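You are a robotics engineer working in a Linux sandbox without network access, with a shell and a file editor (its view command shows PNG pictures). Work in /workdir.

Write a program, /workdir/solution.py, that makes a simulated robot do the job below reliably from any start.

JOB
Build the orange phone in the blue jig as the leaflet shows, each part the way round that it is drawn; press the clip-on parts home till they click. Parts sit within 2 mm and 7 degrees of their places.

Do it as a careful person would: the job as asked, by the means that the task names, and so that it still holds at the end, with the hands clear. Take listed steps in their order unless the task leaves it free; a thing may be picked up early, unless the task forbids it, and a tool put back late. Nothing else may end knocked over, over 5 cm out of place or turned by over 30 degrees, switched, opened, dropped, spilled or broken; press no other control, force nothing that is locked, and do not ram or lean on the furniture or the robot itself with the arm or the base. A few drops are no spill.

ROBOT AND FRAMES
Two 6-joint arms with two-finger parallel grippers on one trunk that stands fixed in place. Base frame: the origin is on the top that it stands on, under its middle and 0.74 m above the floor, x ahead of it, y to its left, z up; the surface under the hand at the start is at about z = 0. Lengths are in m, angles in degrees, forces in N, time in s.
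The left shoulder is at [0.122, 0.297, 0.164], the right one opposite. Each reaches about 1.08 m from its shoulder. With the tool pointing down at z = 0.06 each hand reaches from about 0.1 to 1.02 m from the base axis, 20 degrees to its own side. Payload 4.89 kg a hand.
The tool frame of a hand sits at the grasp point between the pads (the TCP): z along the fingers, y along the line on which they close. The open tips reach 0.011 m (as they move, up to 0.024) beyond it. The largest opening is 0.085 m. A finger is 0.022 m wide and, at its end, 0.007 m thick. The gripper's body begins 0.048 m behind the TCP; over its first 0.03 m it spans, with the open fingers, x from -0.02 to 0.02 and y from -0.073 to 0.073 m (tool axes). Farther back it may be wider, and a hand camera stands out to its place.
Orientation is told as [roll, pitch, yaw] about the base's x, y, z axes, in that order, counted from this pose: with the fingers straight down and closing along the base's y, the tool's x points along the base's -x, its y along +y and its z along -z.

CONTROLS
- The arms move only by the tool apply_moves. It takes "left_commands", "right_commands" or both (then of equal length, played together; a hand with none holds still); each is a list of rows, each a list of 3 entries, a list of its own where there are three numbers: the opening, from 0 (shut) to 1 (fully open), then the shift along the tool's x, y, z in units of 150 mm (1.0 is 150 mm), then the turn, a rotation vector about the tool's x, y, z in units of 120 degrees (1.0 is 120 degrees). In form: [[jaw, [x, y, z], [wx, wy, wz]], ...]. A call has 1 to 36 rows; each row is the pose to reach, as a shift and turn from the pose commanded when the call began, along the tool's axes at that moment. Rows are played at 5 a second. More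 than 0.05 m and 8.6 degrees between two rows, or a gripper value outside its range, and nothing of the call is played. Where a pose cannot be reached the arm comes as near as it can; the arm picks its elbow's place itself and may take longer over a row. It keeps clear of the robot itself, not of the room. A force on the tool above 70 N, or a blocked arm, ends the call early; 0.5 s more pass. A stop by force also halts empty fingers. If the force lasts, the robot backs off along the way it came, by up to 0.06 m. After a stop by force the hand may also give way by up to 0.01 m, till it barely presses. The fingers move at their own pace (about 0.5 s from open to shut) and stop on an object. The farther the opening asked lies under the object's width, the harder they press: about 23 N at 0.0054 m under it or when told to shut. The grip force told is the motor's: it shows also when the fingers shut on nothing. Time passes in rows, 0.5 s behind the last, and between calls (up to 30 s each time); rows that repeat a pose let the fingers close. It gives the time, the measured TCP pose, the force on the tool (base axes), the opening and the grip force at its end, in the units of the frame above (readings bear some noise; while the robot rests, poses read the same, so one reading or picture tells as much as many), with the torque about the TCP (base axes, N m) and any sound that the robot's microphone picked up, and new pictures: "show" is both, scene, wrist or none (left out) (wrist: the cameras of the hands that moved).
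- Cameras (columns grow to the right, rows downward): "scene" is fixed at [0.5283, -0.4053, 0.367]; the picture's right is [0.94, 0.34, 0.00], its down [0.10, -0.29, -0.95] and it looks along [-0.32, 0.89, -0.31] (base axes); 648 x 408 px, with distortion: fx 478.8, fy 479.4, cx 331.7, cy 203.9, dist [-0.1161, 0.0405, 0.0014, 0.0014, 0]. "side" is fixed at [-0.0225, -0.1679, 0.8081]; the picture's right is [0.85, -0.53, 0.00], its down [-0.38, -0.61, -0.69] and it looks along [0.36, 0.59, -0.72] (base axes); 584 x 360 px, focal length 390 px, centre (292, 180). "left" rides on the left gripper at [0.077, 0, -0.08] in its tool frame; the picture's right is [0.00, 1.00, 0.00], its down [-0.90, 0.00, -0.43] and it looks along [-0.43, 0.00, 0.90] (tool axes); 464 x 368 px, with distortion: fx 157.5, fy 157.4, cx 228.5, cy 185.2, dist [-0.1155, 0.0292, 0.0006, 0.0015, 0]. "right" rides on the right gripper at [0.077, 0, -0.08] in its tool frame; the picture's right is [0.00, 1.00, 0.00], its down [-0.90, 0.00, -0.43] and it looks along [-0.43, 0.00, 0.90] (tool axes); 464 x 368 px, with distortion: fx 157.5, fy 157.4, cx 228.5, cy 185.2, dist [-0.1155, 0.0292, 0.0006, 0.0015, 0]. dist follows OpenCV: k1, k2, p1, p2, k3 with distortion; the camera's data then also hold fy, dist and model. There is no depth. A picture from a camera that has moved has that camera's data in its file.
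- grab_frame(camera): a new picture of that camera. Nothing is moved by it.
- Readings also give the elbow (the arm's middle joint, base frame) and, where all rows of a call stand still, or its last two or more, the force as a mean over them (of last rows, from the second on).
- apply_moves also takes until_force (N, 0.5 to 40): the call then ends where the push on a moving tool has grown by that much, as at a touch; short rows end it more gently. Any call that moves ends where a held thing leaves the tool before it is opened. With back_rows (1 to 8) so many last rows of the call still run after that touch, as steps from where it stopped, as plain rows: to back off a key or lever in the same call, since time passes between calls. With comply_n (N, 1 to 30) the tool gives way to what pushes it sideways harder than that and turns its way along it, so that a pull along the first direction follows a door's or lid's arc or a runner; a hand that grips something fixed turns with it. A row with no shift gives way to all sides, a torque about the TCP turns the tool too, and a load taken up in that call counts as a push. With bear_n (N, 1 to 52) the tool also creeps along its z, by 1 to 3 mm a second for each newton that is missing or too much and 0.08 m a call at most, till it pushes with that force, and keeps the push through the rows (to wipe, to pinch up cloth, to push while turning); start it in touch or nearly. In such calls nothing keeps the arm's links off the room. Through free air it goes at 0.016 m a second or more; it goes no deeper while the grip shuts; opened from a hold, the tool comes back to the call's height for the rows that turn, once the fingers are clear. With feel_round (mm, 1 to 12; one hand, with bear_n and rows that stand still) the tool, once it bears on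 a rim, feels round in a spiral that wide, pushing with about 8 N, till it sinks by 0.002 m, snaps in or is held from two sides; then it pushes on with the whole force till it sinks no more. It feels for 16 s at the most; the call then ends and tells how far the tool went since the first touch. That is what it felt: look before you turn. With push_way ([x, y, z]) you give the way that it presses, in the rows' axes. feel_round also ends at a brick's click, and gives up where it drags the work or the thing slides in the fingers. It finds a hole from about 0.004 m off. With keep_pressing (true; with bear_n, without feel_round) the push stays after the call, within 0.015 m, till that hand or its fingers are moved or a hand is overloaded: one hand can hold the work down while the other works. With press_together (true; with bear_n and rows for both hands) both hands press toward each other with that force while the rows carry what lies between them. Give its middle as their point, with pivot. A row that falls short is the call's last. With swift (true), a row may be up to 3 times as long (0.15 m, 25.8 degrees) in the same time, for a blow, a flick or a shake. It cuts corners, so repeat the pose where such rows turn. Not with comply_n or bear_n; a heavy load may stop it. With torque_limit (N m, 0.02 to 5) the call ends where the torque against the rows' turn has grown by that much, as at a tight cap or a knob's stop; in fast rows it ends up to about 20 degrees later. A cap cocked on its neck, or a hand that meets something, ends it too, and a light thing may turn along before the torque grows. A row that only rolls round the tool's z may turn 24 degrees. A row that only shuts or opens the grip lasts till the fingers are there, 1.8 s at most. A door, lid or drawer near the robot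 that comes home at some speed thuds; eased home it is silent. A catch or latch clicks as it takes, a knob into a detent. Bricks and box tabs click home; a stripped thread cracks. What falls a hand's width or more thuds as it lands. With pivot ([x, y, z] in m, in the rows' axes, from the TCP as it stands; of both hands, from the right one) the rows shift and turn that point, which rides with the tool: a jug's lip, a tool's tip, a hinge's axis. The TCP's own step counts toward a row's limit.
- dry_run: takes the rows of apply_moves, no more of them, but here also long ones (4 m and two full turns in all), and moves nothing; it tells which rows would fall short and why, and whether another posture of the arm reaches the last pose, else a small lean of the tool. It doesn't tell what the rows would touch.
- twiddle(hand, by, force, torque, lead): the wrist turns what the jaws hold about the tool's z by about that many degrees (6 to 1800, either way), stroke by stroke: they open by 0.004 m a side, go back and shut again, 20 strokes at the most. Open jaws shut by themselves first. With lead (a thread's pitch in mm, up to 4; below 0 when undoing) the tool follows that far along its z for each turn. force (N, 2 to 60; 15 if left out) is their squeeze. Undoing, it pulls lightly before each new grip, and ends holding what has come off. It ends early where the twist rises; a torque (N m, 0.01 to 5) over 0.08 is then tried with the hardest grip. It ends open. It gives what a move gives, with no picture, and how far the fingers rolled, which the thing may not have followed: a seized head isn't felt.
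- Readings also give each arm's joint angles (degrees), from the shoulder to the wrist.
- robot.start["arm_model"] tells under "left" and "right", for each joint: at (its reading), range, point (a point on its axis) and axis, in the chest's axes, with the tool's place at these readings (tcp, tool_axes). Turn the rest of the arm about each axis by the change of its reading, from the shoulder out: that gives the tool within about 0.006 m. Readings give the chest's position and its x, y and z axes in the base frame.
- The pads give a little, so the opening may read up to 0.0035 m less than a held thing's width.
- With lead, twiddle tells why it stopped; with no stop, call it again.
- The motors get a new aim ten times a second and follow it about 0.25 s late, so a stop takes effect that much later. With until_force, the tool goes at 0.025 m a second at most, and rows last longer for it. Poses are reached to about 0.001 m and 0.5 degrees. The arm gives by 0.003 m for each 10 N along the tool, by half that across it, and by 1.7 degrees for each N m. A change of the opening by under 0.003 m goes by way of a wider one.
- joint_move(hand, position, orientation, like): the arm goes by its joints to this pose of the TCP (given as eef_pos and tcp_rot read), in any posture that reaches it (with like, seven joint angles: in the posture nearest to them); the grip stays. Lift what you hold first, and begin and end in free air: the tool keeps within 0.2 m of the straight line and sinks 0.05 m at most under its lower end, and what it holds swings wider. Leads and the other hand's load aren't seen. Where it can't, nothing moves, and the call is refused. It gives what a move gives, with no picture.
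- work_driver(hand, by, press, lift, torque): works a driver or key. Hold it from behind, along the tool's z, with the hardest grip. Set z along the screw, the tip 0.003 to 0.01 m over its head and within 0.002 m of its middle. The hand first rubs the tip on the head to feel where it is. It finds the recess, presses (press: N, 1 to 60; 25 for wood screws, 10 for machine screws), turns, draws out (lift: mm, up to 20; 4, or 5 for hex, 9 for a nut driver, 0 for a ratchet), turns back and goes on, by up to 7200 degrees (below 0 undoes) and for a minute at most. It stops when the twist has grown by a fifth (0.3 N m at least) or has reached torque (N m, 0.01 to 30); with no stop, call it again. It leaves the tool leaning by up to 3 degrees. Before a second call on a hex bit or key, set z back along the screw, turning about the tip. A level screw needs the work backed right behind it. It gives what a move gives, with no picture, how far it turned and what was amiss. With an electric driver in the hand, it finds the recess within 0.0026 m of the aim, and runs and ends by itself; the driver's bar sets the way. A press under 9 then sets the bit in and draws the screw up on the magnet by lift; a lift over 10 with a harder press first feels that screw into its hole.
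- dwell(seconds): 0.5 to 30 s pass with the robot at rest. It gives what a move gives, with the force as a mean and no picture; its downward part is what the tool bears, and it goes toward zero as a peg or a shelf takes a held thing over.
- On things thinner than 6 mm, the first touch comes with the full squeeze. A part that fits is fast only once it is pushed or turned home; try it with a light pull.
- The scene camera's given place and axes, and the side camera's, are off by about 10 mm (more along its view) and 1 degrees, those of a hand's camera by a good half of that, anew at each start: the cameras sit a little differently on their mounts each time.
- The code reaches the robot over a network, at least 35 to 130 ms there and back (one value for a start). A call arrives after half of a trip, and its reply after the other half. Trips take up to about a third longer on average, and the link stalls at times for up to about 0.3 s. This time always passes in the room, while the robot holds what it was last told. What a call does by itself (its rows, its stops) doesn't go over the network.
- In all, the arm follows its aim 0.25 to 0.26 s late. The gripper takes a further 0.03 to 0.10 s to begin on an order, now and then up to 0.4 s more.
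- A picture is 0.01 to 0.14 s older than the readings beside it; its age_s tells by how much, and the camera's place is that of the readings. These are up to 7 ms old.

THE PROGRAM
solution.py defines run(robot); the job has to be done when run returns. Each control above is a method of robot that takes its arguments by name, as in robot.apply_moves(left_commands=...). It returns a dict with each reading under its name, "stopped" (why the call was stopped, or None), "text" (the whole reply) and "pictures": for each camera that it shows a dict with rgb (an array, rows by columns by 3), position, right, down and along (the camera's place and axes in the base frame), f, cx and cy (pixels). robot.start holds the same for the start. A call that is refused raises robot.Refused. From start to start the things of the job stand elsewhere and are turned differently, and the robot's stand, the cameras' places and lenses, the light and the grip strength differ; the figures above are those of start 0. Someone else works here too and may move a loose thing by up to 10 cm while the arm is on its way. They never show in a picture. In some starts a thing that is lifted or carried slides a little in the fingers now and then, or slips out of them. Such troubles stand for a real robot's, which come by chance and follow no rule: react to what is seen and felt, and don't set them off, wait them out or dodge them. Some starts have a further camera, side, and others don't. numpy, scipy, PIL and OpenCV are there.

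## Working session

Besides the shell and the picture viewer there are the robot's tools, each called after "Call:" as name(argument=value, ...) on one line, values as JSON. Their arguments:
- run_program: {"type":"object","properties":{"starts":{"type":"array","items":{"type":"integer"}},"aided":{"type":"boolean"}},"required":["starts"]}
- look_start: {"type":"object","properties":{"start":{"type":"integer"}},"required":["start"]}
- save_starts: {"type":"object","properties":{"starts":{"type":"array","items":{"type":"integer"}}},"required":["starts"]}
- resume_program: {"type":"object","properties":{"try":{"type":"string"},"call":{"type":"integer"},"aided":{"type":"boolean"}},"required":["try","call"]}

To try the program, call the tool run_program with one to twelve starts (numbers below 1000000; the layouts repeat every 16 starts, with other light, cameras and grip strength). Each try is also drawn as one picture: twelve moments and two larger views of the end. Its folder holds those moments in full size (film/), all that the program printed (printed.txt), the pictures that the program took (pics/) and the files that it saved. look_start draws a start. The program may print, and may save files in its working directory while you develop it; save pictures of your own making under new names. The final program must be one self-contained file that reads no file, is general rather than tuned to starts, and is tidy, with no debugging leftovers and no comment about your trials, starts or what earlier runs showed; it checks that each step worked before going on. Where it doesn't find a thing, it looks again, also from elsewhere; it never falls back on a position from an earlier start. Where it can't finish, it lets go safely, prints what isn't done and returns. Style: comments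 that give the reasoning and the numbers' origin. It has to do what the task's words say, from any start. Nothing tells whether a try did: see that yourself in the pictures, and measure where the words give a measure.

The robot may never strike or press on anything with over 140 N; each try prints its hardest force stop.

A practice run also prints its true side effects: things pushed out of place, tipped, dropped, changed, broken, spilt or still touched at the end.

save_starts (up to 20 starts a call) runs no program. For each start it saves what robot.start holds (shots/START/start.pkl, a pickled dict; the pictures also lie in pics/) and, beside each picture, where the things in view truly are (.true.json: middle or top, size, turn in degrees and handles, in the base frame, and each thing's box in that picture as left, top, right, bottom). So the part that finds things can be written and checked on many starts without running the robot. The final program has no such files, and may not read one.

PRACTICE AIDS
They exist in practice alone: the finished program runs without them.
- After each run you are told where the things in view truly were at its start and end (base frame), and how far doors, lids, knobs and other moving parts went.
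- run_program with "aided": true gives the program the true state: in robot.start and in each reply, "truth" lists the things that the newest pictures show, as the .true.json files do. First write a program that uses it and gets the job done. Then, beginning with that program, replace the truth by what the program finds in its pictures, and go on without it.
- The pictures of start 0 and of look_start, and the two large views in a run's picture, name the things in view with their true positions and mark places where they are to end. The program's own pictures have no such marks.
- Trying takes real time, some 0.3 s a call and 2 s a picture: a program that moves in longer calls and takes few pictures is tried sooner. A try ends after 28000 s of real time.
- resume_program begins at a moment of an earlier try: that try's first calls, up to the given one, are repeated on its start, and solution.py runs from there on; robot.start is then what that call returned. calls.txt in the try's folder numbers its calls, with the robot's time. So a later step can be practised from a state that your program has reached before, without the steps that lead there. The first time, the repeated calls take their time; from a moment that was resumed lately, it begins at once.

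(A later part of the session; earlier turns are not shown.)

```bash
cd /workdir; cat src/80_work.py
```

```text
# ----------------------------------------------------------------------------------------------
# Choosing how to take a part
# ----------------------------------------------------------------------------------------------
UNDER_PEDESTAL = 0.005      # a pedestal is 7 mm high, so the tips may reach this far below a part on it
FERRY = 4.0                 # the cost of setting a part down on the way, to take it anew
# A tumbled part is righted by leaning the hand over with it. At these leans the camera, on one side, and
# the cable's plug, on the other, still pass over the trays.
STEEPEST = (-32, 48)


def alikes(pose, part, seat):
    """The poses that look the same as this one. The first is turned least from the seat, as it was laid out."""
    poses = [pose @ Frame(R=turn_z(turn)) for turn in range(0, 360, part.symmetry or 30)]
    return sorted(poses, key=lambda alike: abs(wrap(alike.yaw - seat.yaw)))


def cluttered(view, plan):
    """The share of the ground under an open finger that is taken up, for the finger that is worse off."""
    tips = plan.pose(plan.grip.tips)[:, 2].min() - plan.hand.bench
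    on_bench = tips < (TRAY_TOP / 2 if plan.grip.by_feel else TRAY_TOP + SKIM / 2)
    spots = [plan.tool([0, side * (plan.grip.width / 2 + PLAY + 0.004), fingertip(plan.grip.width)]) for side in BOTH]
    return max(taken_up(view, Frame(spot, turn_z(plan.tool.yaw)), (13, 5), 2 * MM, on_bench) for spot in spots)


def awkwardness(hand, tools, opening):
    """For each tool frame the cost of working there; infinite where the arm cannot come, or not from above."""
    gaps = np.minimum(hand.room_for(tools, opening), hand.room_for([tool.shifted(0.04 * UP) for tool in tools], opening))
    stretch = np.linalg.norm([tool.p[:2] - SHOULDER[:2] * [1, SIDE[hand.side]] for tool in tools], axis=1)
    # Leaned over, the hand has to keep its camera and its plug over the trays, and higher over the phone.
    ends = np.array([tool([CAMERA_ON_TOOL, PLUG_ON_TOOL]) for tool in tools])
    over_phone = np.all(np.abs(hand.phone.inverse()(ends)[..., :2]) < [0.1, 0.06], -1)
    fits = (gaps > 2 * MM) & np.all(ends[..., 2] > 0.044 + 0.016 * over_phone, -1) & [tool.tilt < 49 for tool in tools]
    # Within the last 0.014 m the robot's own model of its body may be stricter than this one.
    tight = 40 * np.maximum(0, 0.02 - gaps) + 250 * np.maximum(0, 0.014 - gaps) + 2 * (gaps < 0.005)
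    return np.where(fits, tight + 4 * np.maximum(0, stretch - 0.7), np.inf)


class Plan:
    """A hand takes a part that lies so with this grip, and brings it to its seat or, as a ferry, aside.

    lean: the hand's lean when it lets go.
    """

    def __init__(self, cost, hand, stance, pose, grip, play):
        self.cost, self.hand, self.stance, self.pose, self.grip, self.play = cost, hand, stance, pose, grip, play
        self.tool, self.ferry, self.lean = pose @ grip.tool, False, grip.lean

    def as_ferry(self, cost, lean):
        plan = copy(self)
        plan.cost, plan.ferry, plan.lean = self.cost + self.grip.weakness + cost, True, lean
        return plan

    def rolled(self, lean):
        """How the part is turned, in its own axes, when the hand leans over to this lean."""
        return self.grip.tool.R @ turn_by([0, lean - self.grip.lean, 0]) @ self.grip.tool.R.T

    def righting(self):
        """The ferry that turns a tumbled part farthest toward face up and lets it fall least."""
        def askew(lean):
            return np.degrees(np.arccos(np.clip(self.rolled(lean)[2] @ self.stance.shape.face, -1, 1)))

        lean = min(STEEPEST, key=askew)
        gain, upward = askew(self.lean) - askew(lean), self.rolled(lean)[2]
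        fall = max(0, np.min(self.stance.shape.points @ upward) - np.min(self.grip.tips @ upward))
        # It tips over from 30 degrees on if it stands on a side, from 75 if it lies face down. With less
        # it is only brought to where the hand has more room.
        if gain < 0.42 * askew(self.lean):
            return self.as_ferry(2 * FERRY, self.lean)
        return self.as_ferry(0.3 * fall / MM - 0.08 * gain, lean)


class Planner:
    """Finds the next part and the best way to take it; what was tried before is tried last."""

    def __init__(self, finder):
        self.finder, self.part = finder, finder.wanted[0]
        self.hands = [hand for hand in finder.rig.hands.values() if hand.phone]
        self.grips = {self.part: seating_grips(self.part, finder.built)}
        self.last_seen, self.tried = None, []

    def takings(self, hand, stance, pose):
        """Plans with the best grip of each kind for which the fingers have room where the part lies."""
        if stance not in self.grips:
            self.grips[stance] = all_grips(stance, (0, 22, -22, *STEEPEST))
        in_phone, floor = hand.phone.inverse() @ pose, pose(stance.shape.points)[:, 2].min()
        by_jig = self.finder.on_jig(pose.p, stance.shape.reach + 0.015)
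        raised = floor - hand.bench > (TRAY_TOP + PEDESTAL_TOP) / 2
        # Under a thin part there may be room down to the bench; on the jig the relief tells.
        floor = max(floor - UNDER_PEDESTAL, hand.bench + SKIM) if stance.thin or self.finder.on_jig(pose.p) else floor + SKIM
        best = {}
        for grip in self.grips[stance]:
            # Pressing on a part that stands on its pedestal would tip it off.
            if (raised and not self.tried) if grip.by_feel else pose(grip.tips)[:, 2].min() < floor - 0.1 * MM:
                continue
            for play in (PLAY, RELEASE)[:1 + by_jig]:
                # The relief counts parts 0.8 mm too high, and a grip can lose about as much of its depth.
                lack = grip.lack(self.finder.relief, in_phone, play) if by_jig else 0.0
                cost = 2 * lack / MM + (play < PLAY)
                if lack < 1.5 * MM and cost + grip.cost < best.get(grip.kind, [np.inf])[0]:
                    best[grip.kind] = (cost + grip.cost, Plan(cost, hand, stance, pose, grip, play))
        return [plan for _, plan in best.values()]

    def drawbacks(self, plan, view):
        """The cost of the way there, of things seen under the fingers and of repeating an earlier try."""
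        hand, tool = plan.hand, plan.tool
        cost = 0.3 * np.linalg.norm(tool.p - hand.tool.p) + abs(wrap(tool.yaw - hand.tool.yaw)) / 900
        # The fingers of a handle grip may stand on the part itself.
        if view and not self.finder.on_jig(tool.p):
            cost += (2 if plan.grip.by_feel else 8) * cluttered(view, plan)
        for earlier in self.tried:
            if np.linalg.norm(earlier.tool.p - tool.p) < 0.04:
                cost += 2 * (tool.R[:, 1] @ earlier.tool.R[:, 1]) ** 4
                cost += 2 * (earlier.hand is hand and tool.R[:, 0] @ earlier.tool.R[:, 0] > 0.9)
        return cost

    def plans(self, hand, seen):
        """All the ways in which this hand can take the part as it is seen."""
        seat, cheapest, takings, found = hand.phone @ self.part.place, self.grips[self.part][0], [], []
        for index, pose in enumerate(alikes(seen.pose, seen.stance, seat)):
            for plan in self.takings(hand, seen.stance, pose):
                plan.cost += 0.5 * bool(index)
                takings.append(plan)
        ferry = cheapest.cost - cheapest.weakness + FERRY * (1 + sum(plan.ferry for plan in self.tried))
        # What is not clearly seen to lie face up after a fall gets a better look on the bare bench first.
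        unsure = self.finder.astray and not self.part.thin and seen.agreed < SURE
        for width in {plan.grip.width for plan in takings}:
            batch = [plan for plan in takings if plan.grip.width == width]
            tools = [plan.tool for plan in batch] + [seat @ plan.grip.tool for plan in batch]
            for plan, here, at_seat in zip(batch, *awkwardness(hand, tools, width + 2 * PLAY).reshape(2, -1)):
                if here == np.inf:
                    continue
                plan.cost += here + self.drawbacks(plan, seen.view)
                if seen.stance is not self.part:
                    found.append(plan.righting())
                    continue
                if not (plan.grip.below_foot and self.finder.on_jig(plan.pose.p)):
                    found.append(plan.as_ferry(ferry, plan.lean))
                plan.cost += plan.grip.cost + at_seat + 5 * FERRY * unsure
                found += [plan] * bool(at_seat < np.inf)
        return found

    def prospect(self, pose):
        """What it would cost to bring the part straight to its seat from this pose."""
        plans = [plan for hand in self.hands for plan in self.plans(hand, Sighting(self.part, pose))]
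        return min((plan.cost for plan in plans if not plan.ferry), default=99)

    def best(self, plans):
        """The cheapest of these plans for which the other arm can get out of the way."""
        for plan in sorted(plans, key=lambda plan: plan.cost)[:40]:
            hand, ends = plan.hand, [plan.tool] + [plan.hand.phone @ self.part.place @ plan.grip.tool] * (not plan.ferry)
            hull = hand_hull(plan.grip.width + 2 * plan.play)
            if all(hand.other.parks(posture(hand.side, [end, end.shifted(0.05 * UP)], hull)[0]) for end in ends):
                return plan
        return None

    def choose_at(self, point, yaw):
        """The plan for the part near this point, or None if it is not there.

        The hand that takes it has to measure it itself; which hand is best may change with what is seen.
        """
        hands, seen = list(self.hands), {}
        latest = Sighting(self.part, Frame([*point[:2], 0.03 if self.finder.on_jig(point) else PEDESTAL_TOP], turn_z(yaw)))
        while hands:
            plans = [plan for hand in hands for plan in self.plans(hand, seen.get(hand, latest))]
            for plan in plans:
                plan.cost += 0.7 * (plan.hand not in seen)
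            plan = self.best(plans)
            if plan and plan.hand in seen:
                return plan
            if seen and not plan:
                break
            hand = plan.hand if plan else max(hands, key=lambda hand: SIDE[hand.side] * point[1])
            try:
                latest = seen[hand] = self.finder.inspect(hand, self.part, point)
            except Trouble as trouble:
                print(f"  {trouble}")
                hands.remove(hand)
                continue
            if not latest:
                return None
            point, _ = self.last_seen = latest.lead
        if seen:
            raise Trouble("no hand can take it from where it lies")
        return None

    def choose(self):
        for point, yaw in self.finder.whereabouts(self.part, self.last_seen):
            plan = self.choose_at(point, yaw)
            if plan:
                return plan
        return None


# ----------------------------------------------------------------------------------------------
# Building the phone
# ----------------------------------------------------------------------------------------------
SQUEEZE = 0.005         # the opening asked for lies this far under the part's width, which gives about 20 N
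ATTEMPTS = 12           # righting a part that fell face down takes about four


def confirm(hand, grip):
    """A held part keeps the pads within about 1 mm of its width."""
    if not -1.5 * MM < hand.opening - grip.width < 1.8 * MM:
        raise Trouble(f"the fingers stand {hand.opening / MM:.1f} mm apart instead of {grip.width / MM:.1f}")


class Fitter:
    """Brings the next part from wherever it is to its place in the phone."""

    def __init__(self, finder):
        self.rig, self.finder, self.part, self.planner = finder.rig, finder, finder.wanted[0], Planner(finder)
        self.held = None        # the part's pose in the tool's axes while it is carried
        self.doubted, self.touched = None, False

    def sight(self, plan):
        """A last look from just above the part, since someone may have moved it meanwhile."""
        now = Sighting(plan.stance, *fit([plan.hand.look()], plan.stance.shape, plan.pose, "xy", SOFTS[1:]))
        print(f"  hover {(plan.pose.inverse() @ now.pose).p / MM} expl {now.agreed:.2f}")  #D
        # From here steel can look just like the tray, so a place that was measured twice is believed.
        twice = self.doubted and np.linalg.norm(self.doubted.p - plan.pose.p) < 0.002
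        if not twice and (now.agreed < 0.1 or np.linalg.norm(now.pose.p - plan.pose.p) > 0.003):
            self.doubted = plan.pose
            self.planner.tried.remove(plan)
            raise Trouble("it does not show where it was seen")

    def reach_down(self, plan):
        """Lets the open fingers down beside the part; returns how much higher than expected it lies."""
        hand, out = plan.hand, plan.pose.R[:, 2]
        if plan.grip.by_feel:
            # A handle is 1.8 to 3 mm high, so the tips are pressed on the ground round it.
            hand.settle(hand.lower(plan.tool.shifted(0.003 * out), out, TRAY_TOP), (0.8, 0.5, 1.0))
            for _ in range(2):
                if hand.force[2] < 0.8:
                    hand.bear(2, 10)
            hand.bear(8, 6)
            return hand.tool.p - plan.tool.p
        # What has fallen may lie on a tray although it seemed to lie on the bench.
        tool = hand.lower(plan.tool, out, TRAY_TOP + MM if self.finder.astray else 1.2 * MM)
        hand.settle(tool, (0.8, 0.6, 0.25))
        return tool.p - plan.tool.p

    def pick(self, plan):
        hand, grip, out = plan.hand, plan.grip, plan.pose.R[:, 2]
        hand.jaw = min(hand.jaw, grip.width + 2 * plan.play)     # the fingers open only where they have room
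        hand.travel(plan.tool.shifted(0.018 * out), [plan.tool])
        hand.jaw = grip.width + 2 * plan.play
        self.sight(plan)
        self.touched = True
        higher = self.reach_down(plan)
        # Closing centres the part between the pads and turns it square to them.
        held, wanted = hand.tool.inverse() @ plan.pose.shifted(higher @ out * out), grip.tool.inverse()
        held, down = Frame([held.p[0], wanted.p[1], held.p[2]], wanted.R), hand.aim
        # Shut in one go, the tips may ride over a low edge. The gripper makes no step under 3 mm.
        steps = [1.6 * MM] * (grip.by_feel and plan.play == PLAY) + [-1.5 * MM, -SQUEEZE]
        hand.set_jaw(*(grip.width + step for step in steps))
        print(f"  grip s{self.finder.stances(self.part).index(plan.stance)} c{grip.closing} l{grip.lean}>{plan.lean} feel {grip.by_feel} play {plan.play / MM} tips {grip.tips[:, 2].min() / MM:.1f} up {higher[2] / MM:.1f} short {grip.short / MM:.1f} cost {plan.cost:.1f} ferry {plan.ferry} {hand.side}: w {(hand.opening - grip.width) / MM:.1f} f {hand.reading('gripper_force')} {hand.force}")  #D
        confirm(hand, grip)
        start = hand.tool if grip.by_feel else down
        stopped = hand.rows([start.shifted(height * MM * out) for height in (1.5, 4, 4, 4, 4)])
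        print(f"  lift {hand.force}")  #D
        # No part weighs 1 N; a tray or the phone that came along would pull with 2 N or more.
        if hand.force[2] < -1.8:
            hand.rows([start])
            raise Trouble("it does not come up by itself")
        self.held, corners = held, np.abs(plan.stance.shape.points).max(0)
        hand.load = [[*held(corners * [i, j, 0]), 0.005] for i, j in CORNERS]
        if stopped or hand.rise(0.019, out):
            raise Trouble("it is lost on the way up")
        self.check_hold(plan)

    def check_hold(self, plan):
        """Makes sure that the part is still between the pads and has not slid along them."""
        hand = plan.hand
        view = hand.look()
        confirm(hand, plan.grip)
        expected = view.tool @ self.held
        pose, (compared,) = fit([view], plan.stance.shape, expected, "yx"[plan.grip.closing // 90 % 2], SOFTS[1:])
        slid = np.linalg.norm(pose.p - expected.p)
        print(f"  in hand {(expected.inverse() @ pose).p / MM} expl {compared.explained:.2f} w {(hand.opening - plan.grip.width) / MM:.1f} f {hand.reading('gripper_force')}")  #D
        # This one slanted view, half hidden by the fingers, is good to about 2 mm. A ferry can do with more.
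        if compared.explained > 0.4 and slid > 2.5 * MM and not plan.ferry:
            self.held = view.tool.inverse() @ pose
            raise Trouble(f"it has slid by {slid / MM:.1f} mm in the fingers")

    def set_down(self, plan, goal, hover, seating=False):
        """Lets the held part down onto what is under the goal pose, from this height on by feel, and lets go."""
        hand, tool = plan.hand, goal @ self.held.inverse()
        hand.travel(tool.shifted((hover + 0.012) * UP), [tool])
        if seating:
            self.check_hold(plan)
            hand.settle(hand.lower(tool.shifted(hover * UP)), (0.3, 0.3, 0.8))
        else:
            hand.settle(hand.lower(tool.shifted(hover * UP), UP, hover), (0.8, 0.8, 1.2))
        confirm(hand, plan.grip)
        hand.bear(2, int(1.5 * hover / MM) + 5)     # at 2 N it creeps 0.7 mm a row
        if hand.force[2] < 0.8:
            hand.bear(2, 5)
        print(f"  down {(hand.tool @ self.held).p / MM - goal.p / MM} {hand.force} {self.rig.sounds}")  #D
        self.let_go(plan, RELEASE if seating else PLAY)
        self.finder.astray = False
        hand.rise(hover + 0.012)

    def let_go(self, plan, play):
        self.planner.last_seen = Sighting(plan.stance, plan.hand.tool @ self.held).lead
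        self.held, plan.hand.load = None, []
        plan.hand.set_jaw(plan.grip.width + 2 * play)

    def aside(self, plan):
        """A pose in which the part can be set down and taken again, turned to suit the next grip."""
        hand, shape, rolled = plan.hand, plan.stance.shape, Frame(R=plan.rolled(plan.lean))
        if plan.grip.below_foot:
            # The tips would meet the bench first, so it goes back where it was. Turned by 20 degrees, it
            # still overhangs its pedestal where the pads take it.
            choices = [[plan.pose @ Frame(R=turn_z(turn)) for turn in ((20, -20) if plan.ferry else (0,))]]
        else:
            lowest = rolled(np.vstack([shape.points, plan.grip.tips]))[:, 2].min()
            choices = ([Frame(spot - lowest * UP, turn_z(hand.phone.yaw + turn)) @ rolled for turn in range(0, 360, 45)]
                       for spot in self.finder.bare_spots(hand, shape.reach + 0.025))
        for goals in choices:
            costs = awkwardness(hand, [goal @ plan.grip.tool for goal in goals], plan.grip.width + 2 * PLAY)
            for index, goal in enumerate(goals):
                costs[index] += abs(wrap((goal @ plan.grip.tool).yaw - plan.tool.yaw)) / 900
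                if plan.stance is self.part and costs[index] < np.inf:
                    costs[index] += self.planner.prospect(goal)
            if costs.min() < np.inf:
                return goals[costs.argmin()]
        raise Trouble("there is no spot to set it down on")

    def check_seat(self, hand, view):
        """Sees whether the part lies in its place; returns where the phone shows."""
        part = self.part
        phone, _ = fit([view], assembly(self.finder.built + [part]), hand.phone, "xyZ", SOFTS[1:])
        phone = phone if np.linalg.norm(phone.p - hand.phone.p) < 2 * MM else hand.phone
        seat = phone @ part.place
        pose, (compared,) = fit([view], part.shape, seat, "xy" + "Z" * bool(part.symmetry), SOFTS[1:])
        off = seat.inverse() @ pose
        print(f"  placed {off.p[:2] / MM} {off.yaw:.1f} expl {compared.explained:.2f}; phone {(hand.phone.inverse() @ phone).p[:2] / MM} {(hand.phone.inverse() @ phone).yaw:.2f} {self.rig.sounds}")  #D
        # One view tells a small part's turn to some degrees only, and dark parts hardly show against the
        # phone. The touch that follows tells more surely; this look keeps it from crushing a stray part.
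        if compared.explained > 0.35 and (np.linalg.norm(off.p) > 2 * MM or abs(off.yaw) > 10) and not self.rig.clicked:
            raise Trouble(f"it lies {np.linalg.norm(off.p) / MM:.1f} mm and {abs(off.yaw):.0f} degrees off its place")
        return phone

    def come_over(self, hand, spot):
        """Brings the shut fingertips to 5 mm over a spot of the seated part; returns the tool that touches it."""
        costs, tools = zip(*[(cost, hand.phone @ tool) for cost, tool in press_tools(self.part, spot, self.finder.relief)])
        costs += awkwardness(hand, tools, 0.0) + [abs(wrap(tool.yaw - hand.tool.yaw)) / 300 for tool in tools]
        hand.jaw = 0.0
        for tool in [tools[index] for index in np.argsort(costs)[:4] if costs[index] < np.inf]:
            try:
                hand.travel(tool.shifted(0.018 * UP), [tool])
                hand.settle(hand.lower(tool.shifted(0.005 * UP)), (0.8, 0.8, 1.2))
                return tool
            except Trouble as trouble:
                print(f"  pressing another way: {trouble}")
                hand.rise(0.015)
        raise Trouble("the fingers cannot get over it")

    def press(self, hand):
        """Feels the part's height with the shut fingertips, and presses it till it is home."""
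        part = self.part
        for spot in part.presses:
            tool = self.come_over(hand, spot)
            hand.bear(2, 13)
            for force in (5, 10, 18, 30):       # the clips take about 10 N at most
                hand.bear(force, 4)
                proud = (hand.tool.p - tool.p)[2]
                print(f"  press {hand.force[2]:.0f}N: {proud / MM:.2f} {self.rig.sounds}")  #D
                home = self.rig.clicked and force >= 10 if part.clips else proud < MM
                if home or not -2 * MM < proud < 3.5 * MM:
                    break
            hand.rise(0.02)
            # The walls of the pockets are 2 mm high, and the arm reads heights to about 0.5 mm.
            if not self.rig.clicked and not -1.4 * MM < proud < MM:
                raise Trouble(f"its top feels {proud / MM:+.1f} mm off its height")
        if part.clips and not self.rig.clicked:
            raise Trouble("it does not click")

    def recover(self, plan):
        """After a trouble: what is still held is set down where it can be taken again, and the hand comes up."""
        hand = plan.hand
        if self.touched:
            self.finder.astray = self.finder.upset = True
        try:
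            if self.held:
                hand.hold(2)        # empty fingers need this long to shut
                confirm(hand, plan.grip)
                self.set_down(plan, self.aside(plan), 0.006)
        except Trouble as trouble:
            print(f"  {trouble}")
            if self.held:
                hand.hold(2)
                for _ in range(4):      # what is still held goes down onto whatever lies under it
                    if plan.grip.width - hand.opening < 1.5 * MM and hand.force[2] < 0.8:
                        hand.bear(2, 36)
                self.let_go(plan, RELEASE)
        if hand.jaw < hand.opening - MM:
            hand.set_jaw(hand.opening + 2 * RELEASE)
        if hand.tool.p[2] < TRAVEL_HEIGHT - 0.01:
            hand.rise(0.03)

    def attempt(self, plan):
        """One go at the part. Returns whether it is home."""
        hand, part = plan.hand, self.part
        self.rig.sounds, self.touched = [], False
        self.planner.tried.append(plan)
        goal = self.aside(plan) if plan.ferry else hand.phone @ part.place
        self.pick(plan)
        if plan.ferry:
            self.set_down(plan, goal, 0.006)
            return False
        self.set_down(plan, goal, max(part.shape.height + MM, plan.grip.short + 3 * MM), seating=True)
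        view = self.rig.look_at(goal([0, 0, part.shape.level]), CLOSE + 0.3 * part.shape.reach, hands=[hand])
        phone = self.check_seat(hand, view) if view else hand.phone
        self.press(hand)
        self.finder.record = view or self.finder.record
        # The frame has 0.5 mm of play in the jig, and one view measures it to about 0.3 mm.
        change = offset(phone, hand.phone) * (0.4 if self.finder.built else 1)
        for each in self.planner.hands:
            each.phone = nudged(each.phone, change)
        return True

    def fit_in(self):
        """Brings the part home, trying again from wherever it then is. Returns whether that worked."""
        for _ in range(ATTEMPTS):
            plan = None
            try:
                plan = self.planner.choose()
                if not plan:
                    print(f"  the {self.part.name} is not to be found")
                    return False
                if self.attempt(plan):
                    return True
            except Trouble as trouble:
                print(f"  {self.part.name}: {trouble}")
                if plan:
                    self.recover(plan)
                    if self.part.clips and self.rig.clicked:    # it is fast, and must not be pulled at
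                        return True
        return False


def withdraw(rig):
    """Lets go of anything still held, and takes both hands up and away from the work."""
    for hand in rig.hands.values():
        try:
            if hand.jaw < hand.opening - MM:
                hand.set_jaw(hand.opening + 2 * RELEASE)
            if hand.tool.p[2] < TRAVEL_HEIGHT:
                hand.rise(0.03)
            for height in (0.25, 0.18):
                goal = hand.tool.shifted((height - hand.tool.p[2]) * UP)
                path = hand.tool.p[2] < height - 0.03 and hand.path_to(goal)
                if path:
                    hand.follow(path)
        except (Trouble, rig.robot.Refused) as trouble:
            print(f"  {trouble}")


def run(robot):
    rig = Rig(robot)
    finder = Finder(rig)
    try:
        finder.start()
        # Later parts would cover a missing one, so the work ends at the first that does not go in.
        while finder.wanted and Fitter(finder).fit_in():
            finder.tick_off()
            print(f"{finder.built[-1].name}: in place" + ", clicked home" * finder.built[-1].clips)
    except (Trouble, robot.Refused) as trouble:
        print(f"stopping: {trouble}")
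    withdraw(rig)
    print("Not done: " + ", ".join(part.name for part in finder.wanted) if finder.wanted else "The phone is built.")
```

```bash
cd /workdir; cat src/60_grips.py src/50_rig.py
```

```text
# ----------------------------------------------------------------------------------------------
# Where the fingers can go
# ----------------------------------------------------------------------------------------------
PLAY, RELEASE = 0.004, 0.0015       # between each open pad and the part: in the open, and among other parts
# Leaning about the closing line keeps the wrist off the bases, the mast and the walls.
LEANS = (0, 12, -12, 22, -22, 32, -32, 42, -42)
# With under 2 mm of a side between them, the tips ride over its top; from 3.6 mm on they hold well.
DEPTHS = np.array([2.4, 2.8, 3.6, 6]) * MM
SKIM = 0.6 * MM                     # the tips stay this far over what a part lies on


def nip_frame(point, closing, lean, opening):
    """The tool that closes along this direction (degrees), with the fingertips' lowest edge at the point.

    Upright, that is the middle of their ends; leaned, it is their lower corner.
    """
    return tool_frame(point, closing - 90, (0, lean, 0)) @ Frame([FINGER_HALF_WIDTH * np.sign(lean), 0, -fingertip(opening)])


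@cache
def finger_points(opening, thickness):
    """Points (tool axes) on the ends and narrow faces of the fingers.

    The fingers are taken 0.8 mm larger all round, since the arm stops about that far from its aim.
    """
    edge = FINGER_HALF_WIDTH + 0.8 * MM
    x, back = np.array([(x, 0) for x in np.linspace(-edge, edge, 33)] + [(s * edge, z * MM) for s in BOTH for z in range(1, 12)]).T
    across = opening / 2 + np.linspace(0, thickness + 0.8 * MM, 14)
    return np.stack(np.broadcast_arrays(x, np.r_[across, -across][:, None], fingertip(opening) - back), -1).reshape(-1, 3)


class Relief:
    """Heights of the jig and of what is built in it, in the frame's axes."""

    STEP, SIZE = 0.25 * MM, np.array([900, 560])

    def __init__(self, parts):
        self.heights = np.full(self.SIZE, -JIG_PAD * MM, np.float32)
        # The fingers may land on the frame and the boards, but should keep off the other parts: those count 0.8 mm higher.
        placed = [(JIG, Frame([0, 0, -JIG_PAD * MM]))]
        placed += [(part.shape, part.place.shifted((0 if part.thin else 0.8 * MM) * UP)) for part in parts]
        for top in sorted((pose(top) for shape, pose in placed for top, _, _ in shape.solids), key=lambda ring: ring[0, 2]):
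            cv2.fillConvexPoly(self.heights, self.cells(top)[:, ::-1], float(top[0, 2]))

    def cells(self, points):
        return np.clip(points[:, :2] / self.STEP + self.SIZE / 2, 0, self.SIZE - 1).round().astype(np.int32)

    def under(self, point, radius):
        """The heights within a square round a point."""
        low, high = self.cells(np.array([point - radius, point + radius]))
        return self.heights[low[0]:high[0] + 1, low[1]:high[1] + 1]

    def headroom(self, points):
        return np.min(points[:, 2] - self.heights[tuple(self.cells(points).T)])


class Grip:
    """A way to hold a part: the fingertips' lowest edge is at a point of it, as nip_frame takes it.

    tool and tips: the tool and the open fingertips' corners, in the part's axes. Grips of one kind differ
    only by some mm. by_feel: the tips have to be pressed on what is under them.
    """

    def __init__(self, point, closing, lean, width, kind, weakness, by_feel=False):
        self.tool, self.closing, self.lean, self.width = nip_frame(point, closing, lean, width), closing, lean, width
        self.tips = self.tool([[i * FINGER_HALF_WIDTH, j * (width / 2 + PLAY + FINGER_THICKNESS), fingertip(width)] for i, j in CORNERS])
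        self.below_foot = point[2] < 0
        self.kind, self.weakness, self.by_feel = (closing, lean, kind), weakness, by_feel
        self.short, self.cost = 0.0, weakness

    def lack(self, relief, pose, play, thickness=FINGER_THICKNESS):
        """How far too low the fingers are for what is round the part at this pose (frame's axes)."""
        return max(0.0, -relief.headroom((pose @ self.tool)(finger_points(self.width, thickness + play))))


def all_grips(part, leans=LEANS):
    """The grips by a part's sides and by its handles."""
    found, depths = [], {*DEPTHS, np.clip(part.sides[2] - SKIM, DEPTHS[0], 9 * MM)}
    square = part.shape is LINK_STRIP       # its two plugs lie at opposite ends of the pads
    for closing in (0, 90, 180, 270):
        width = part.sides[closing // 90 % 2]
        for lean in leans[:1 if square else None] if width < FULL_OPENING - 2 * PLAY else []:
            # The pads have to cover a small part's middle; the frame and the cover can be held off it.
            shifts = [0] if square else [0, 1.5, -1.5] if lean else [*range(-10, 11)]
            shifts += [-50, -39, -31, -20, 20, 31, 39, 50] if part.shape.reach > 0.06 else []
            for along, depth in product(shifts, depths):
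                # Along the tool's x: the finger's middle, or its low corner 2.5 mm past the part's middle.
                point = turn_z(closing + 90) @ [(along - 2.5 * np.sign(lean)) * MM, 0, part.sides[2] - depth]
                weakness = 0.04 * (abs(along) + abs(lean)) + 0.4 * bool(lean) - (min(depth, DEPTHS[2]) + 0.15 * depth) / MM
                found.append(Grip(point, closing, lean, width, round(along / 11), weakness))
    for (*point, width, closing), turn in product(part.handles, (0, 180)):
        found.append(Grip(np.array(point) * MM, closing + turn, 0, width * MM, tuple(point), 0.04 * np.hypot(*point[:2]), True))
    return found


def seating_grips(part, built):
    """All grips, cheapest first by their cost for setting the part in after these others.

    short: how far above its seat the part still is when the fingers meet walls or neighbours.
    """
    grips, relief, neighbours = all_grips(part), Relief(built), Relief([other for other in built if not other.thin])
    for grip in grips:
        grip.short = grip.lack(relief, part.place, RELEASE)
    # Let go within the 2 mm of a pocket's walls, a part is guided to its seat; from higher up it tumbles.
    guided = max(2 * MM, min(grip.short for grip in grips if not grip.by_feel) + 1.5 * MM)
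    for grip in grips:
        grip.cost += (0.6 * grip.short + 3 * max(0, grip.short - guided)) / MM
        # A finger that meets a neighbour only with its outer 2 mm can wedge in beside it and lift the board
        # out. Upright, it comes to rest on the pocket's wall first; a leaned one's corner may slip past that.
        for obstacles in [relief] + [neighbours] * bool(grip.lean):
            whole, inner = [grip.lack(obstacles, part.place, 0, FINGER_THICKNESS - less) for less in (0, 2.8 * MM)]
            grip.cost += 3 * (whole > inner + 0.8 * MM)
    return sorted(grips, key=lambda grip: grip.cost)


def press_tools(part, spot, relief):
    """Tool frames (phone's axes) that put the shut fingertips on a spot of the seated part, clear of
    its neighbours, with a cost each."""
    points, found = finger_points(0.0, FINGER_THICKNESS), []
    for closing in (0, 90, 180, 270):
        for lean in LEANS[:-2]:
            options = []
            for x in (0,) if lean else (0, 3, -3, 6, -6, 9, -9):
                for y in (0, 2, -2, 4, -4):
                    tool = part.place @ nip_frame(spot + turn_z(closing + 90) @ [x * MM, y * MM, 0], closing, lean, 0.0)
                    short = max(0.0, -relief.headroom(tool(points)))
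                    options.append((3 * short / MM + 0.05 * np.hypot(x, 2 * y) + 0.02 * abs(lean) + 0.3 * bool(lean), tool))
            found.append(min(options, key=lambda option: option[0]))
    return found
# ----------------------------------------------------------------------------------------------
# Moving the hands
# ----------------------------------------------------------------------------------------------
FULL_OPENING, FINGER_HALF_WIDTH, FINGER_THICKNESS = 0.085, 0.011, 0.007
TRAVEL_HEIGHT = 0.08    # of the TCP: the tips then clear the jig and the trays
LEEWAY = 0.014          # they may be that much lower
HEADROOM = 0.009        # a part is carried only this far over the highest thing, so that it cannot fall far
BRISK, GENTLE = 0.2, 0.1    # m/s, with empty fingers and with a part in them
SCATTER = 0.0045        # the arm stops about 0.001 m from its aim, and hardly ever this far
GIVE = 0.0003           # the arm gives by this many m for each N along the tool


class Hand:
    """One arm with its gripper and camera. Lengths are in m and in the base frame."""

    def __init__(self, rig, side):
        self.rig, self.side = rig, side
        self.mount = Mount()
        self.jaw = min(rig.reply[side + "_gripper_width"], FULL_OPENING)      # the opening asked for
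        self.bias = np.zeros(3)
        self.aim = self.tool                                                  # the pose commanded
        self.load = []                                                        # balls round what it holds
        # The two arms' readings differ by about 1 mm, so each keeps its own measure of bench and phone.
        self.bench, self.phone = 0.0, None

    def reading(self, name):
        return self.rig.reply[f"{self.side}_{name}"]

    @property
    def other(self):
        return self.rig.hands[OTHER[self.side]]

    @property
    def opening(self):
        return self.reading("gripper_width")

    @property
    def tool(self):
        turn = Rotation.from_euler("xyz", self.reading("tcp_rot"), degrees=True).as_matrix()
        return Frame(self.reading("eef_pos") + self.bias, turn @ DOWN)

    @property
    def force(self):
        return np.array(self.rig.reply.get(self.side + "_mean force", self.reading("force")))

    @property
    def hull(self):
        return hand_hull(max(self.opening, self.jaw), self.load)

    @property
    def balls(self):
        return posture(self.side, [self.tool], self.hull)[0][0]

    def take_in(self, picture):
        """The view of a picture taken at rest. Parts are measured by the camera's stated place, so the
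        TCP reading, which is up to some mm off that, is shifted to agree with it."""
        view = View(picture, self.mount, self.side, self.opening)
        miss = view.tool.p - self.tool.p
        miss *= 1.0 if np.linalg.norm(miss) > 0.6 * MM else 0.5
        self.bias, self.aim = self.bias + miss, self.aim.shifted(miss)
        return view

    def look(self):
        self.hold(show="wrist")
        return self.take_in(self.rig.reply["pictures"][self.side])

    def play(self, steps, jaws=None, **options):
        """One call of apply_moves; steps are frames relative to the pose commanded at its start."""
        rows = [[jaw / FULL_OPENING, np.round(s.p / 0.15, 7).tolist(), np.round(turn_of(s.R) / 120, 7).tolist()]
                for s, jaw in zip(steps, jaws or [self.jaw] * len(steps))]
        self.rig.reply = self.rig.robot.apply_moves(**{self.side + "_commands": rows}, **options)
        for line in self.rig.reply["text"].splitlines():
            self.rig.sounds += line.replace(",", " ").split()[1:] if line.startswith("heard:") else []
        return self.rig.reply["stopped"]

    def hold(self, rows=1, **options):
        return self.play([Frame()] * rows, **options)

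    def rows(self, tools, **options):
        """Moves through these tool frames. The arm stops a little off what is commanded, anew at each
        move, so the commanded pose is kept track of and only drawn slowly toward the readings."""
        back = self.aim.inverse()
        stopped = self.play([back @ tool for tool in tools], **options)
        miss = offset(self.tool, tools[-1])
        lost = stopped or np.linalg.norm(miss[:3]) > SCATTER or np.linalg.norm(miss[3:]) > 0.02
        self.aim = self.tool if lost else nudged(tools[-1], 0.3 * miss)
        return stopped

    def settle(self, goal, within, turn=0.35):
        """Asks for a pose again and again until the arm happens to stop near enough to it.

        within: mm along the pads, across them and in height; turn: degrees.
        """
        axes = np.array([np.cross(goal.R[:, 1], UP), goal.R[:, 1], UP])
        for attempt in range(60):
            miss, slack = offset(self.tool, goal), 1 + attempt / 25
            square = np.degrees(np.abs(miss[3:]).max()) <= turn * slack
            if square and np.all(np.abs(axes @ miss[:3]) <= np.multiply(within, MM * slack)):
                return
            if self.force[2] > 6 or self.rows([Frame(goal.p, self.aim.R if square else goal.R)]):
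                break
        raise Trouble(f"the {self.side} hand does not come to rest at {goal.p.round(3)}")

    def bear(self, force, rows):
        """Creeps straight down until it pushes with this force. Rows that stand still keep it on its line."""
        stopped = self.hold(rows, bear_n=force, push_way=(-self.aim.R[2]).tolist())
        self.aim = self.tool.shifted([0, 0, -self.force[2] * GIVE])
        return stopped

    def lower(self, goal, way=UP, early=1.2 * MM):
        """The last stretch down to a tool frame, slowly and ready to stop at a touch.

        Returns the frame to work at: the goal, or just over a floor that came at most this much early.
        """
        stopped = self.rows([goal.shifted(0.005 * way), goal], until_force=5)
        miss = self.tool.p - goal.p
        if stopped:
            self.aim = goal.shifted(miss @ way * way)       # after a touch the commanded pose stays on its line
        if (miss @ way > early or "held thing" in stopped) if stopped else np.linalg.norm(miss) > SCATTER:
            raise Trouble(f"the {self.side} hand stays {np.linalg.norm(miss) / MM:.0f} mm short: {stopped or 'not stopped'}")
        return self.aim.shifted(0.5 * MM * way) if stopped else goal

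    def rise(self, height, way=UP):
        start = self.aim
        return self.rows([start.shifted(part * height * way) for part in (0.15, 0.5, 1)])

    def follow(self, path):
        """Runs along a path from blend or find_path, easing in and out."""
        tools, last = [], path[0]
        for index, tool in enumerate(path[1:], 1):
            # Path frames are 0.01 m and 2 degrees apart; rows may be 0.05 m and 8.6 degrees.
            limit = min((GENTLE if self.load else BRISK) / 5, 0.015 * (1 + len(tools)), 0.01 + 0.005 * (len(path) - index))
            if (index == len(path) - 1 or np.linalg.norm(path[index + 1].p - last.p) > limit
                    or np.linalg.norm(turn_of(last.R.T @ path[index + 1].R)) > 7.2):
                tools.append(tool)
                last = tool
        while tools:
            chunk, tools = tools[:22], tools[22:]
            stopped = self.rows(chunk)
            if stopped:
                # It backs off along the way it came, so that it does not go on leaning on what it met.
                reached = np.argmin([np.linalg.norm(offset(tool, self.tool) * [1, 1, 1, 0.3, 0.3, 0.3]) for tool in path])
                if reached and "held thing" not in stopped:
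                    self.rows(path[:reached][:-6:-1])
                raise Trouble(f"the {self.side} arm was stopped on its way: {stopped}")
            miss = self.tool.inverse() @ chunk[-1]
            if np.linalg.norm(miss.p) > 0.008 or np.linalg.norm(turn_of(miss.R)) > 1.3:
                raise Trouble(f"the {self.side} arm fell short of {chunk[-1].p.round(3)}")

    def room_for(self, tools, opening=None):
        """For each tool frame the gap to the room and to the other arm's base, which cannot make way."""
        hull = self.hull if opening is None else hand_hull(opening)
        return clearance(self.rig.room, self.side, tools, hull, self.other.balls[BASE])

    def path_to(self, goal):
        return find_path(self.rig.room, self.side, self.tool, goal, self.hull, self.other.balls)

    def go(self, goal, then=()):
        """Goes to a tool frame by a clear path. The other arm makes way for it, and for the frames to come."""
        wanted = posture(self.side, [goal, *then], self.hull)[0]
        path = ball_gap(wanted, self.other.balls[BASE.stop:]).min() > SHY + MARGIN and self.path_to(goal)
        if not path:
            free_run = find_path(self.rig.room, self.side, self.tool, goal, self.hull, self.other.balls[BASE])
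            if not free_run:
                raise Trouble(f"no clear way for the {self.side} arm to {goal.p.round(3)}")
            for park in self.other.parks(wanted, posture(self.side, free_run[::-5], self.hull)[0])[:12]:
                path = self.other.path_to(park) and find_path(
                    self.rig.room, self.side, self.tool, goal, self.hull, posture(self.other.side, [park], self.other.hull)[0][0])
                if path:
                    self.other.follow(self.other.path_to(park))
                    break
            else:
                raise Trouble(f"the {self.other.side} arm cannot make way for the other")
        self.follow(path)

    def travel(self, goal, then=()):
        """Goes from one low place to another, by way of the travel height unless they are near each other."""
        start = self.tool
        if np.linalg.norm(goal.p - start.p) > 0.09 or np.linalg.norm(turn_of(start.R.T @ goal.R)) > 15:
            for end in (start, goal):
                lack, leeway = TRAVEL_HEIGHT - end.p[2], LEEWAY + MM
                if self.load:
                    tips = [[s * FINGER_HALF_WIDTH, 0, fingertip(self.opening)] for s in BOTH]
                    lack, leeway = self.rig.highest + HEADROOM - end([*tips, *np.array(self.load)[:, :3]])[:, 2].min(), 2 * MM
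                if lack > leeway:
                    self.go(end.shifted(lack * UP), [goal, *then])
        self.go(goal, then)

    def vantages(self, point, distance, way=UP, yaw=None):
        """Tool frames from which the camera sees a point from about this way and distance: (cost, frame),
        cheapest first. The tool turns little, or to the yaw given."""
        start = (self.tool.yaw + 180) if yaw is None else yaw
        ways = [way, UP] + [turn_z(a) @ [np.sin(b), 0, np.cos(b)] for a in range(0, 360, 45) for b in (0.35, 0.65)]
        camera, options = (STATED_CAMERA @ self.mount.error).p, []
        for turn in range(-180, 180, 30):
            for lean in (0, 20, -20):
                axes = tool_frame([0, 0, 0], start + turn, (0, lean, 0)).R
                for other in ways:
                    x, y, z = -other @ axes
                    tool = Frame(point + distance * other - axes @ camera, axes)
                    # The point must lie between the fingertips and the picture's edge.
                    if -0.5 < x / z < 0.25 and abs(y / z) < 0.7:
                        tool.p[2] = max(tool.p[2], TRAVEL_HEIGHT - LEEWAY * (not self.load))
                        cost = 6 * np.linalg.norm(other - way) + abs(lean) / 20 + abs(turn) / (90 if yaw is None else 30)
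                        options.append((cost, tool))
        options.sort(key=lambda option: option[0])
        for first in range(0, len(options), 12):
            batch = options[first:first + 12]
            yield from (option for option, gap in zip(batch, self.room_for([tool for _, tool in batch])) if gap > MARGIN)

    def parks(self, *others):
        """Tool frames in which this arm is out of the other's way, best first.

        others: the other arm's balls in the poses that it has to reach, and in those that it may pass.
        """
        roll = np.clip(posture(self.side, [self.tool])[3][0], -90, 90)
        parks = [polar_tool(self.side, heading, reach, z, roll) for heading in range(-120, 106, 15)
                 for reach in (0.22, 0.32, 0.45) for z in (0.3, 0.45, 0.62)]
        parks = [park for park, gap in zip(parks, clearance(self.rig.room, self.side, parks, self.hull)) if gap > 0.025]
        gaps = np.array([[ball_gap(balls, own[BASE.stop:]).min() for balls in others]
                         for own in posture(self.side, parks, self.hull)[0]])
        costs = 0.02 * np.linalg.norm([park.p - self.tool.p for park in parks], axis=1) - np.minimum(gaps, 0.12).mean(1)
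        return [parks[index] for index in np.argsort(costs) if gaps[index, 0] > SHY + MARGIN]

    def set_jaw(self, *openings):
        """Takes the fingers to each of these openings in turn."""
        jaws = np.clip(openings, 0, FULL_OPENING).tolist()
        self.jaw = jaws[-1]
        self.hold(len(jaws), jaws=jaws)


class Rig:
    """The robot, its latest reply and what is known of the room."""

    def __init__(self, robot):
        self.robot, self.reply, self.room, self.sounds = robot, robot.start, Room(), []
        self.hands = {side: Hand(self, side) for side in SIDE}
        self.highest = 0.027        # of the things on the bench: the back cover with one end on a tray

    @property
    def clicked(self):
        """Whether a clip has snapped in, and not popped out again."""
        return [sound for sound in self.sounds if sound in ("snap", "pop")][-1:] == ["snap"]

    def look_at(self, point, distance, way=UP, yaw=None, hands=None):
        """A view of a point, by the hand that gets the best one with the least ado; None if none can."""
        offers = []
        for hand in hands or self.hands.values():
            for cost, tool in islice(hand.vantages(np.asarray(point), distance, way, yaw), 3):
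                offers.append((cost + 2 * np.linalg.norm(tool.p - hand.tool.p), hand, tool))
        for _, hand, tool in sorted(offers, key=lambda offer: offer[0]):
            try:
                hand.travel(tool)
                return hand.look()
            except Trouble as trouble:
                print(f"  looking from elsewhere: {trouble}")
        return None
```

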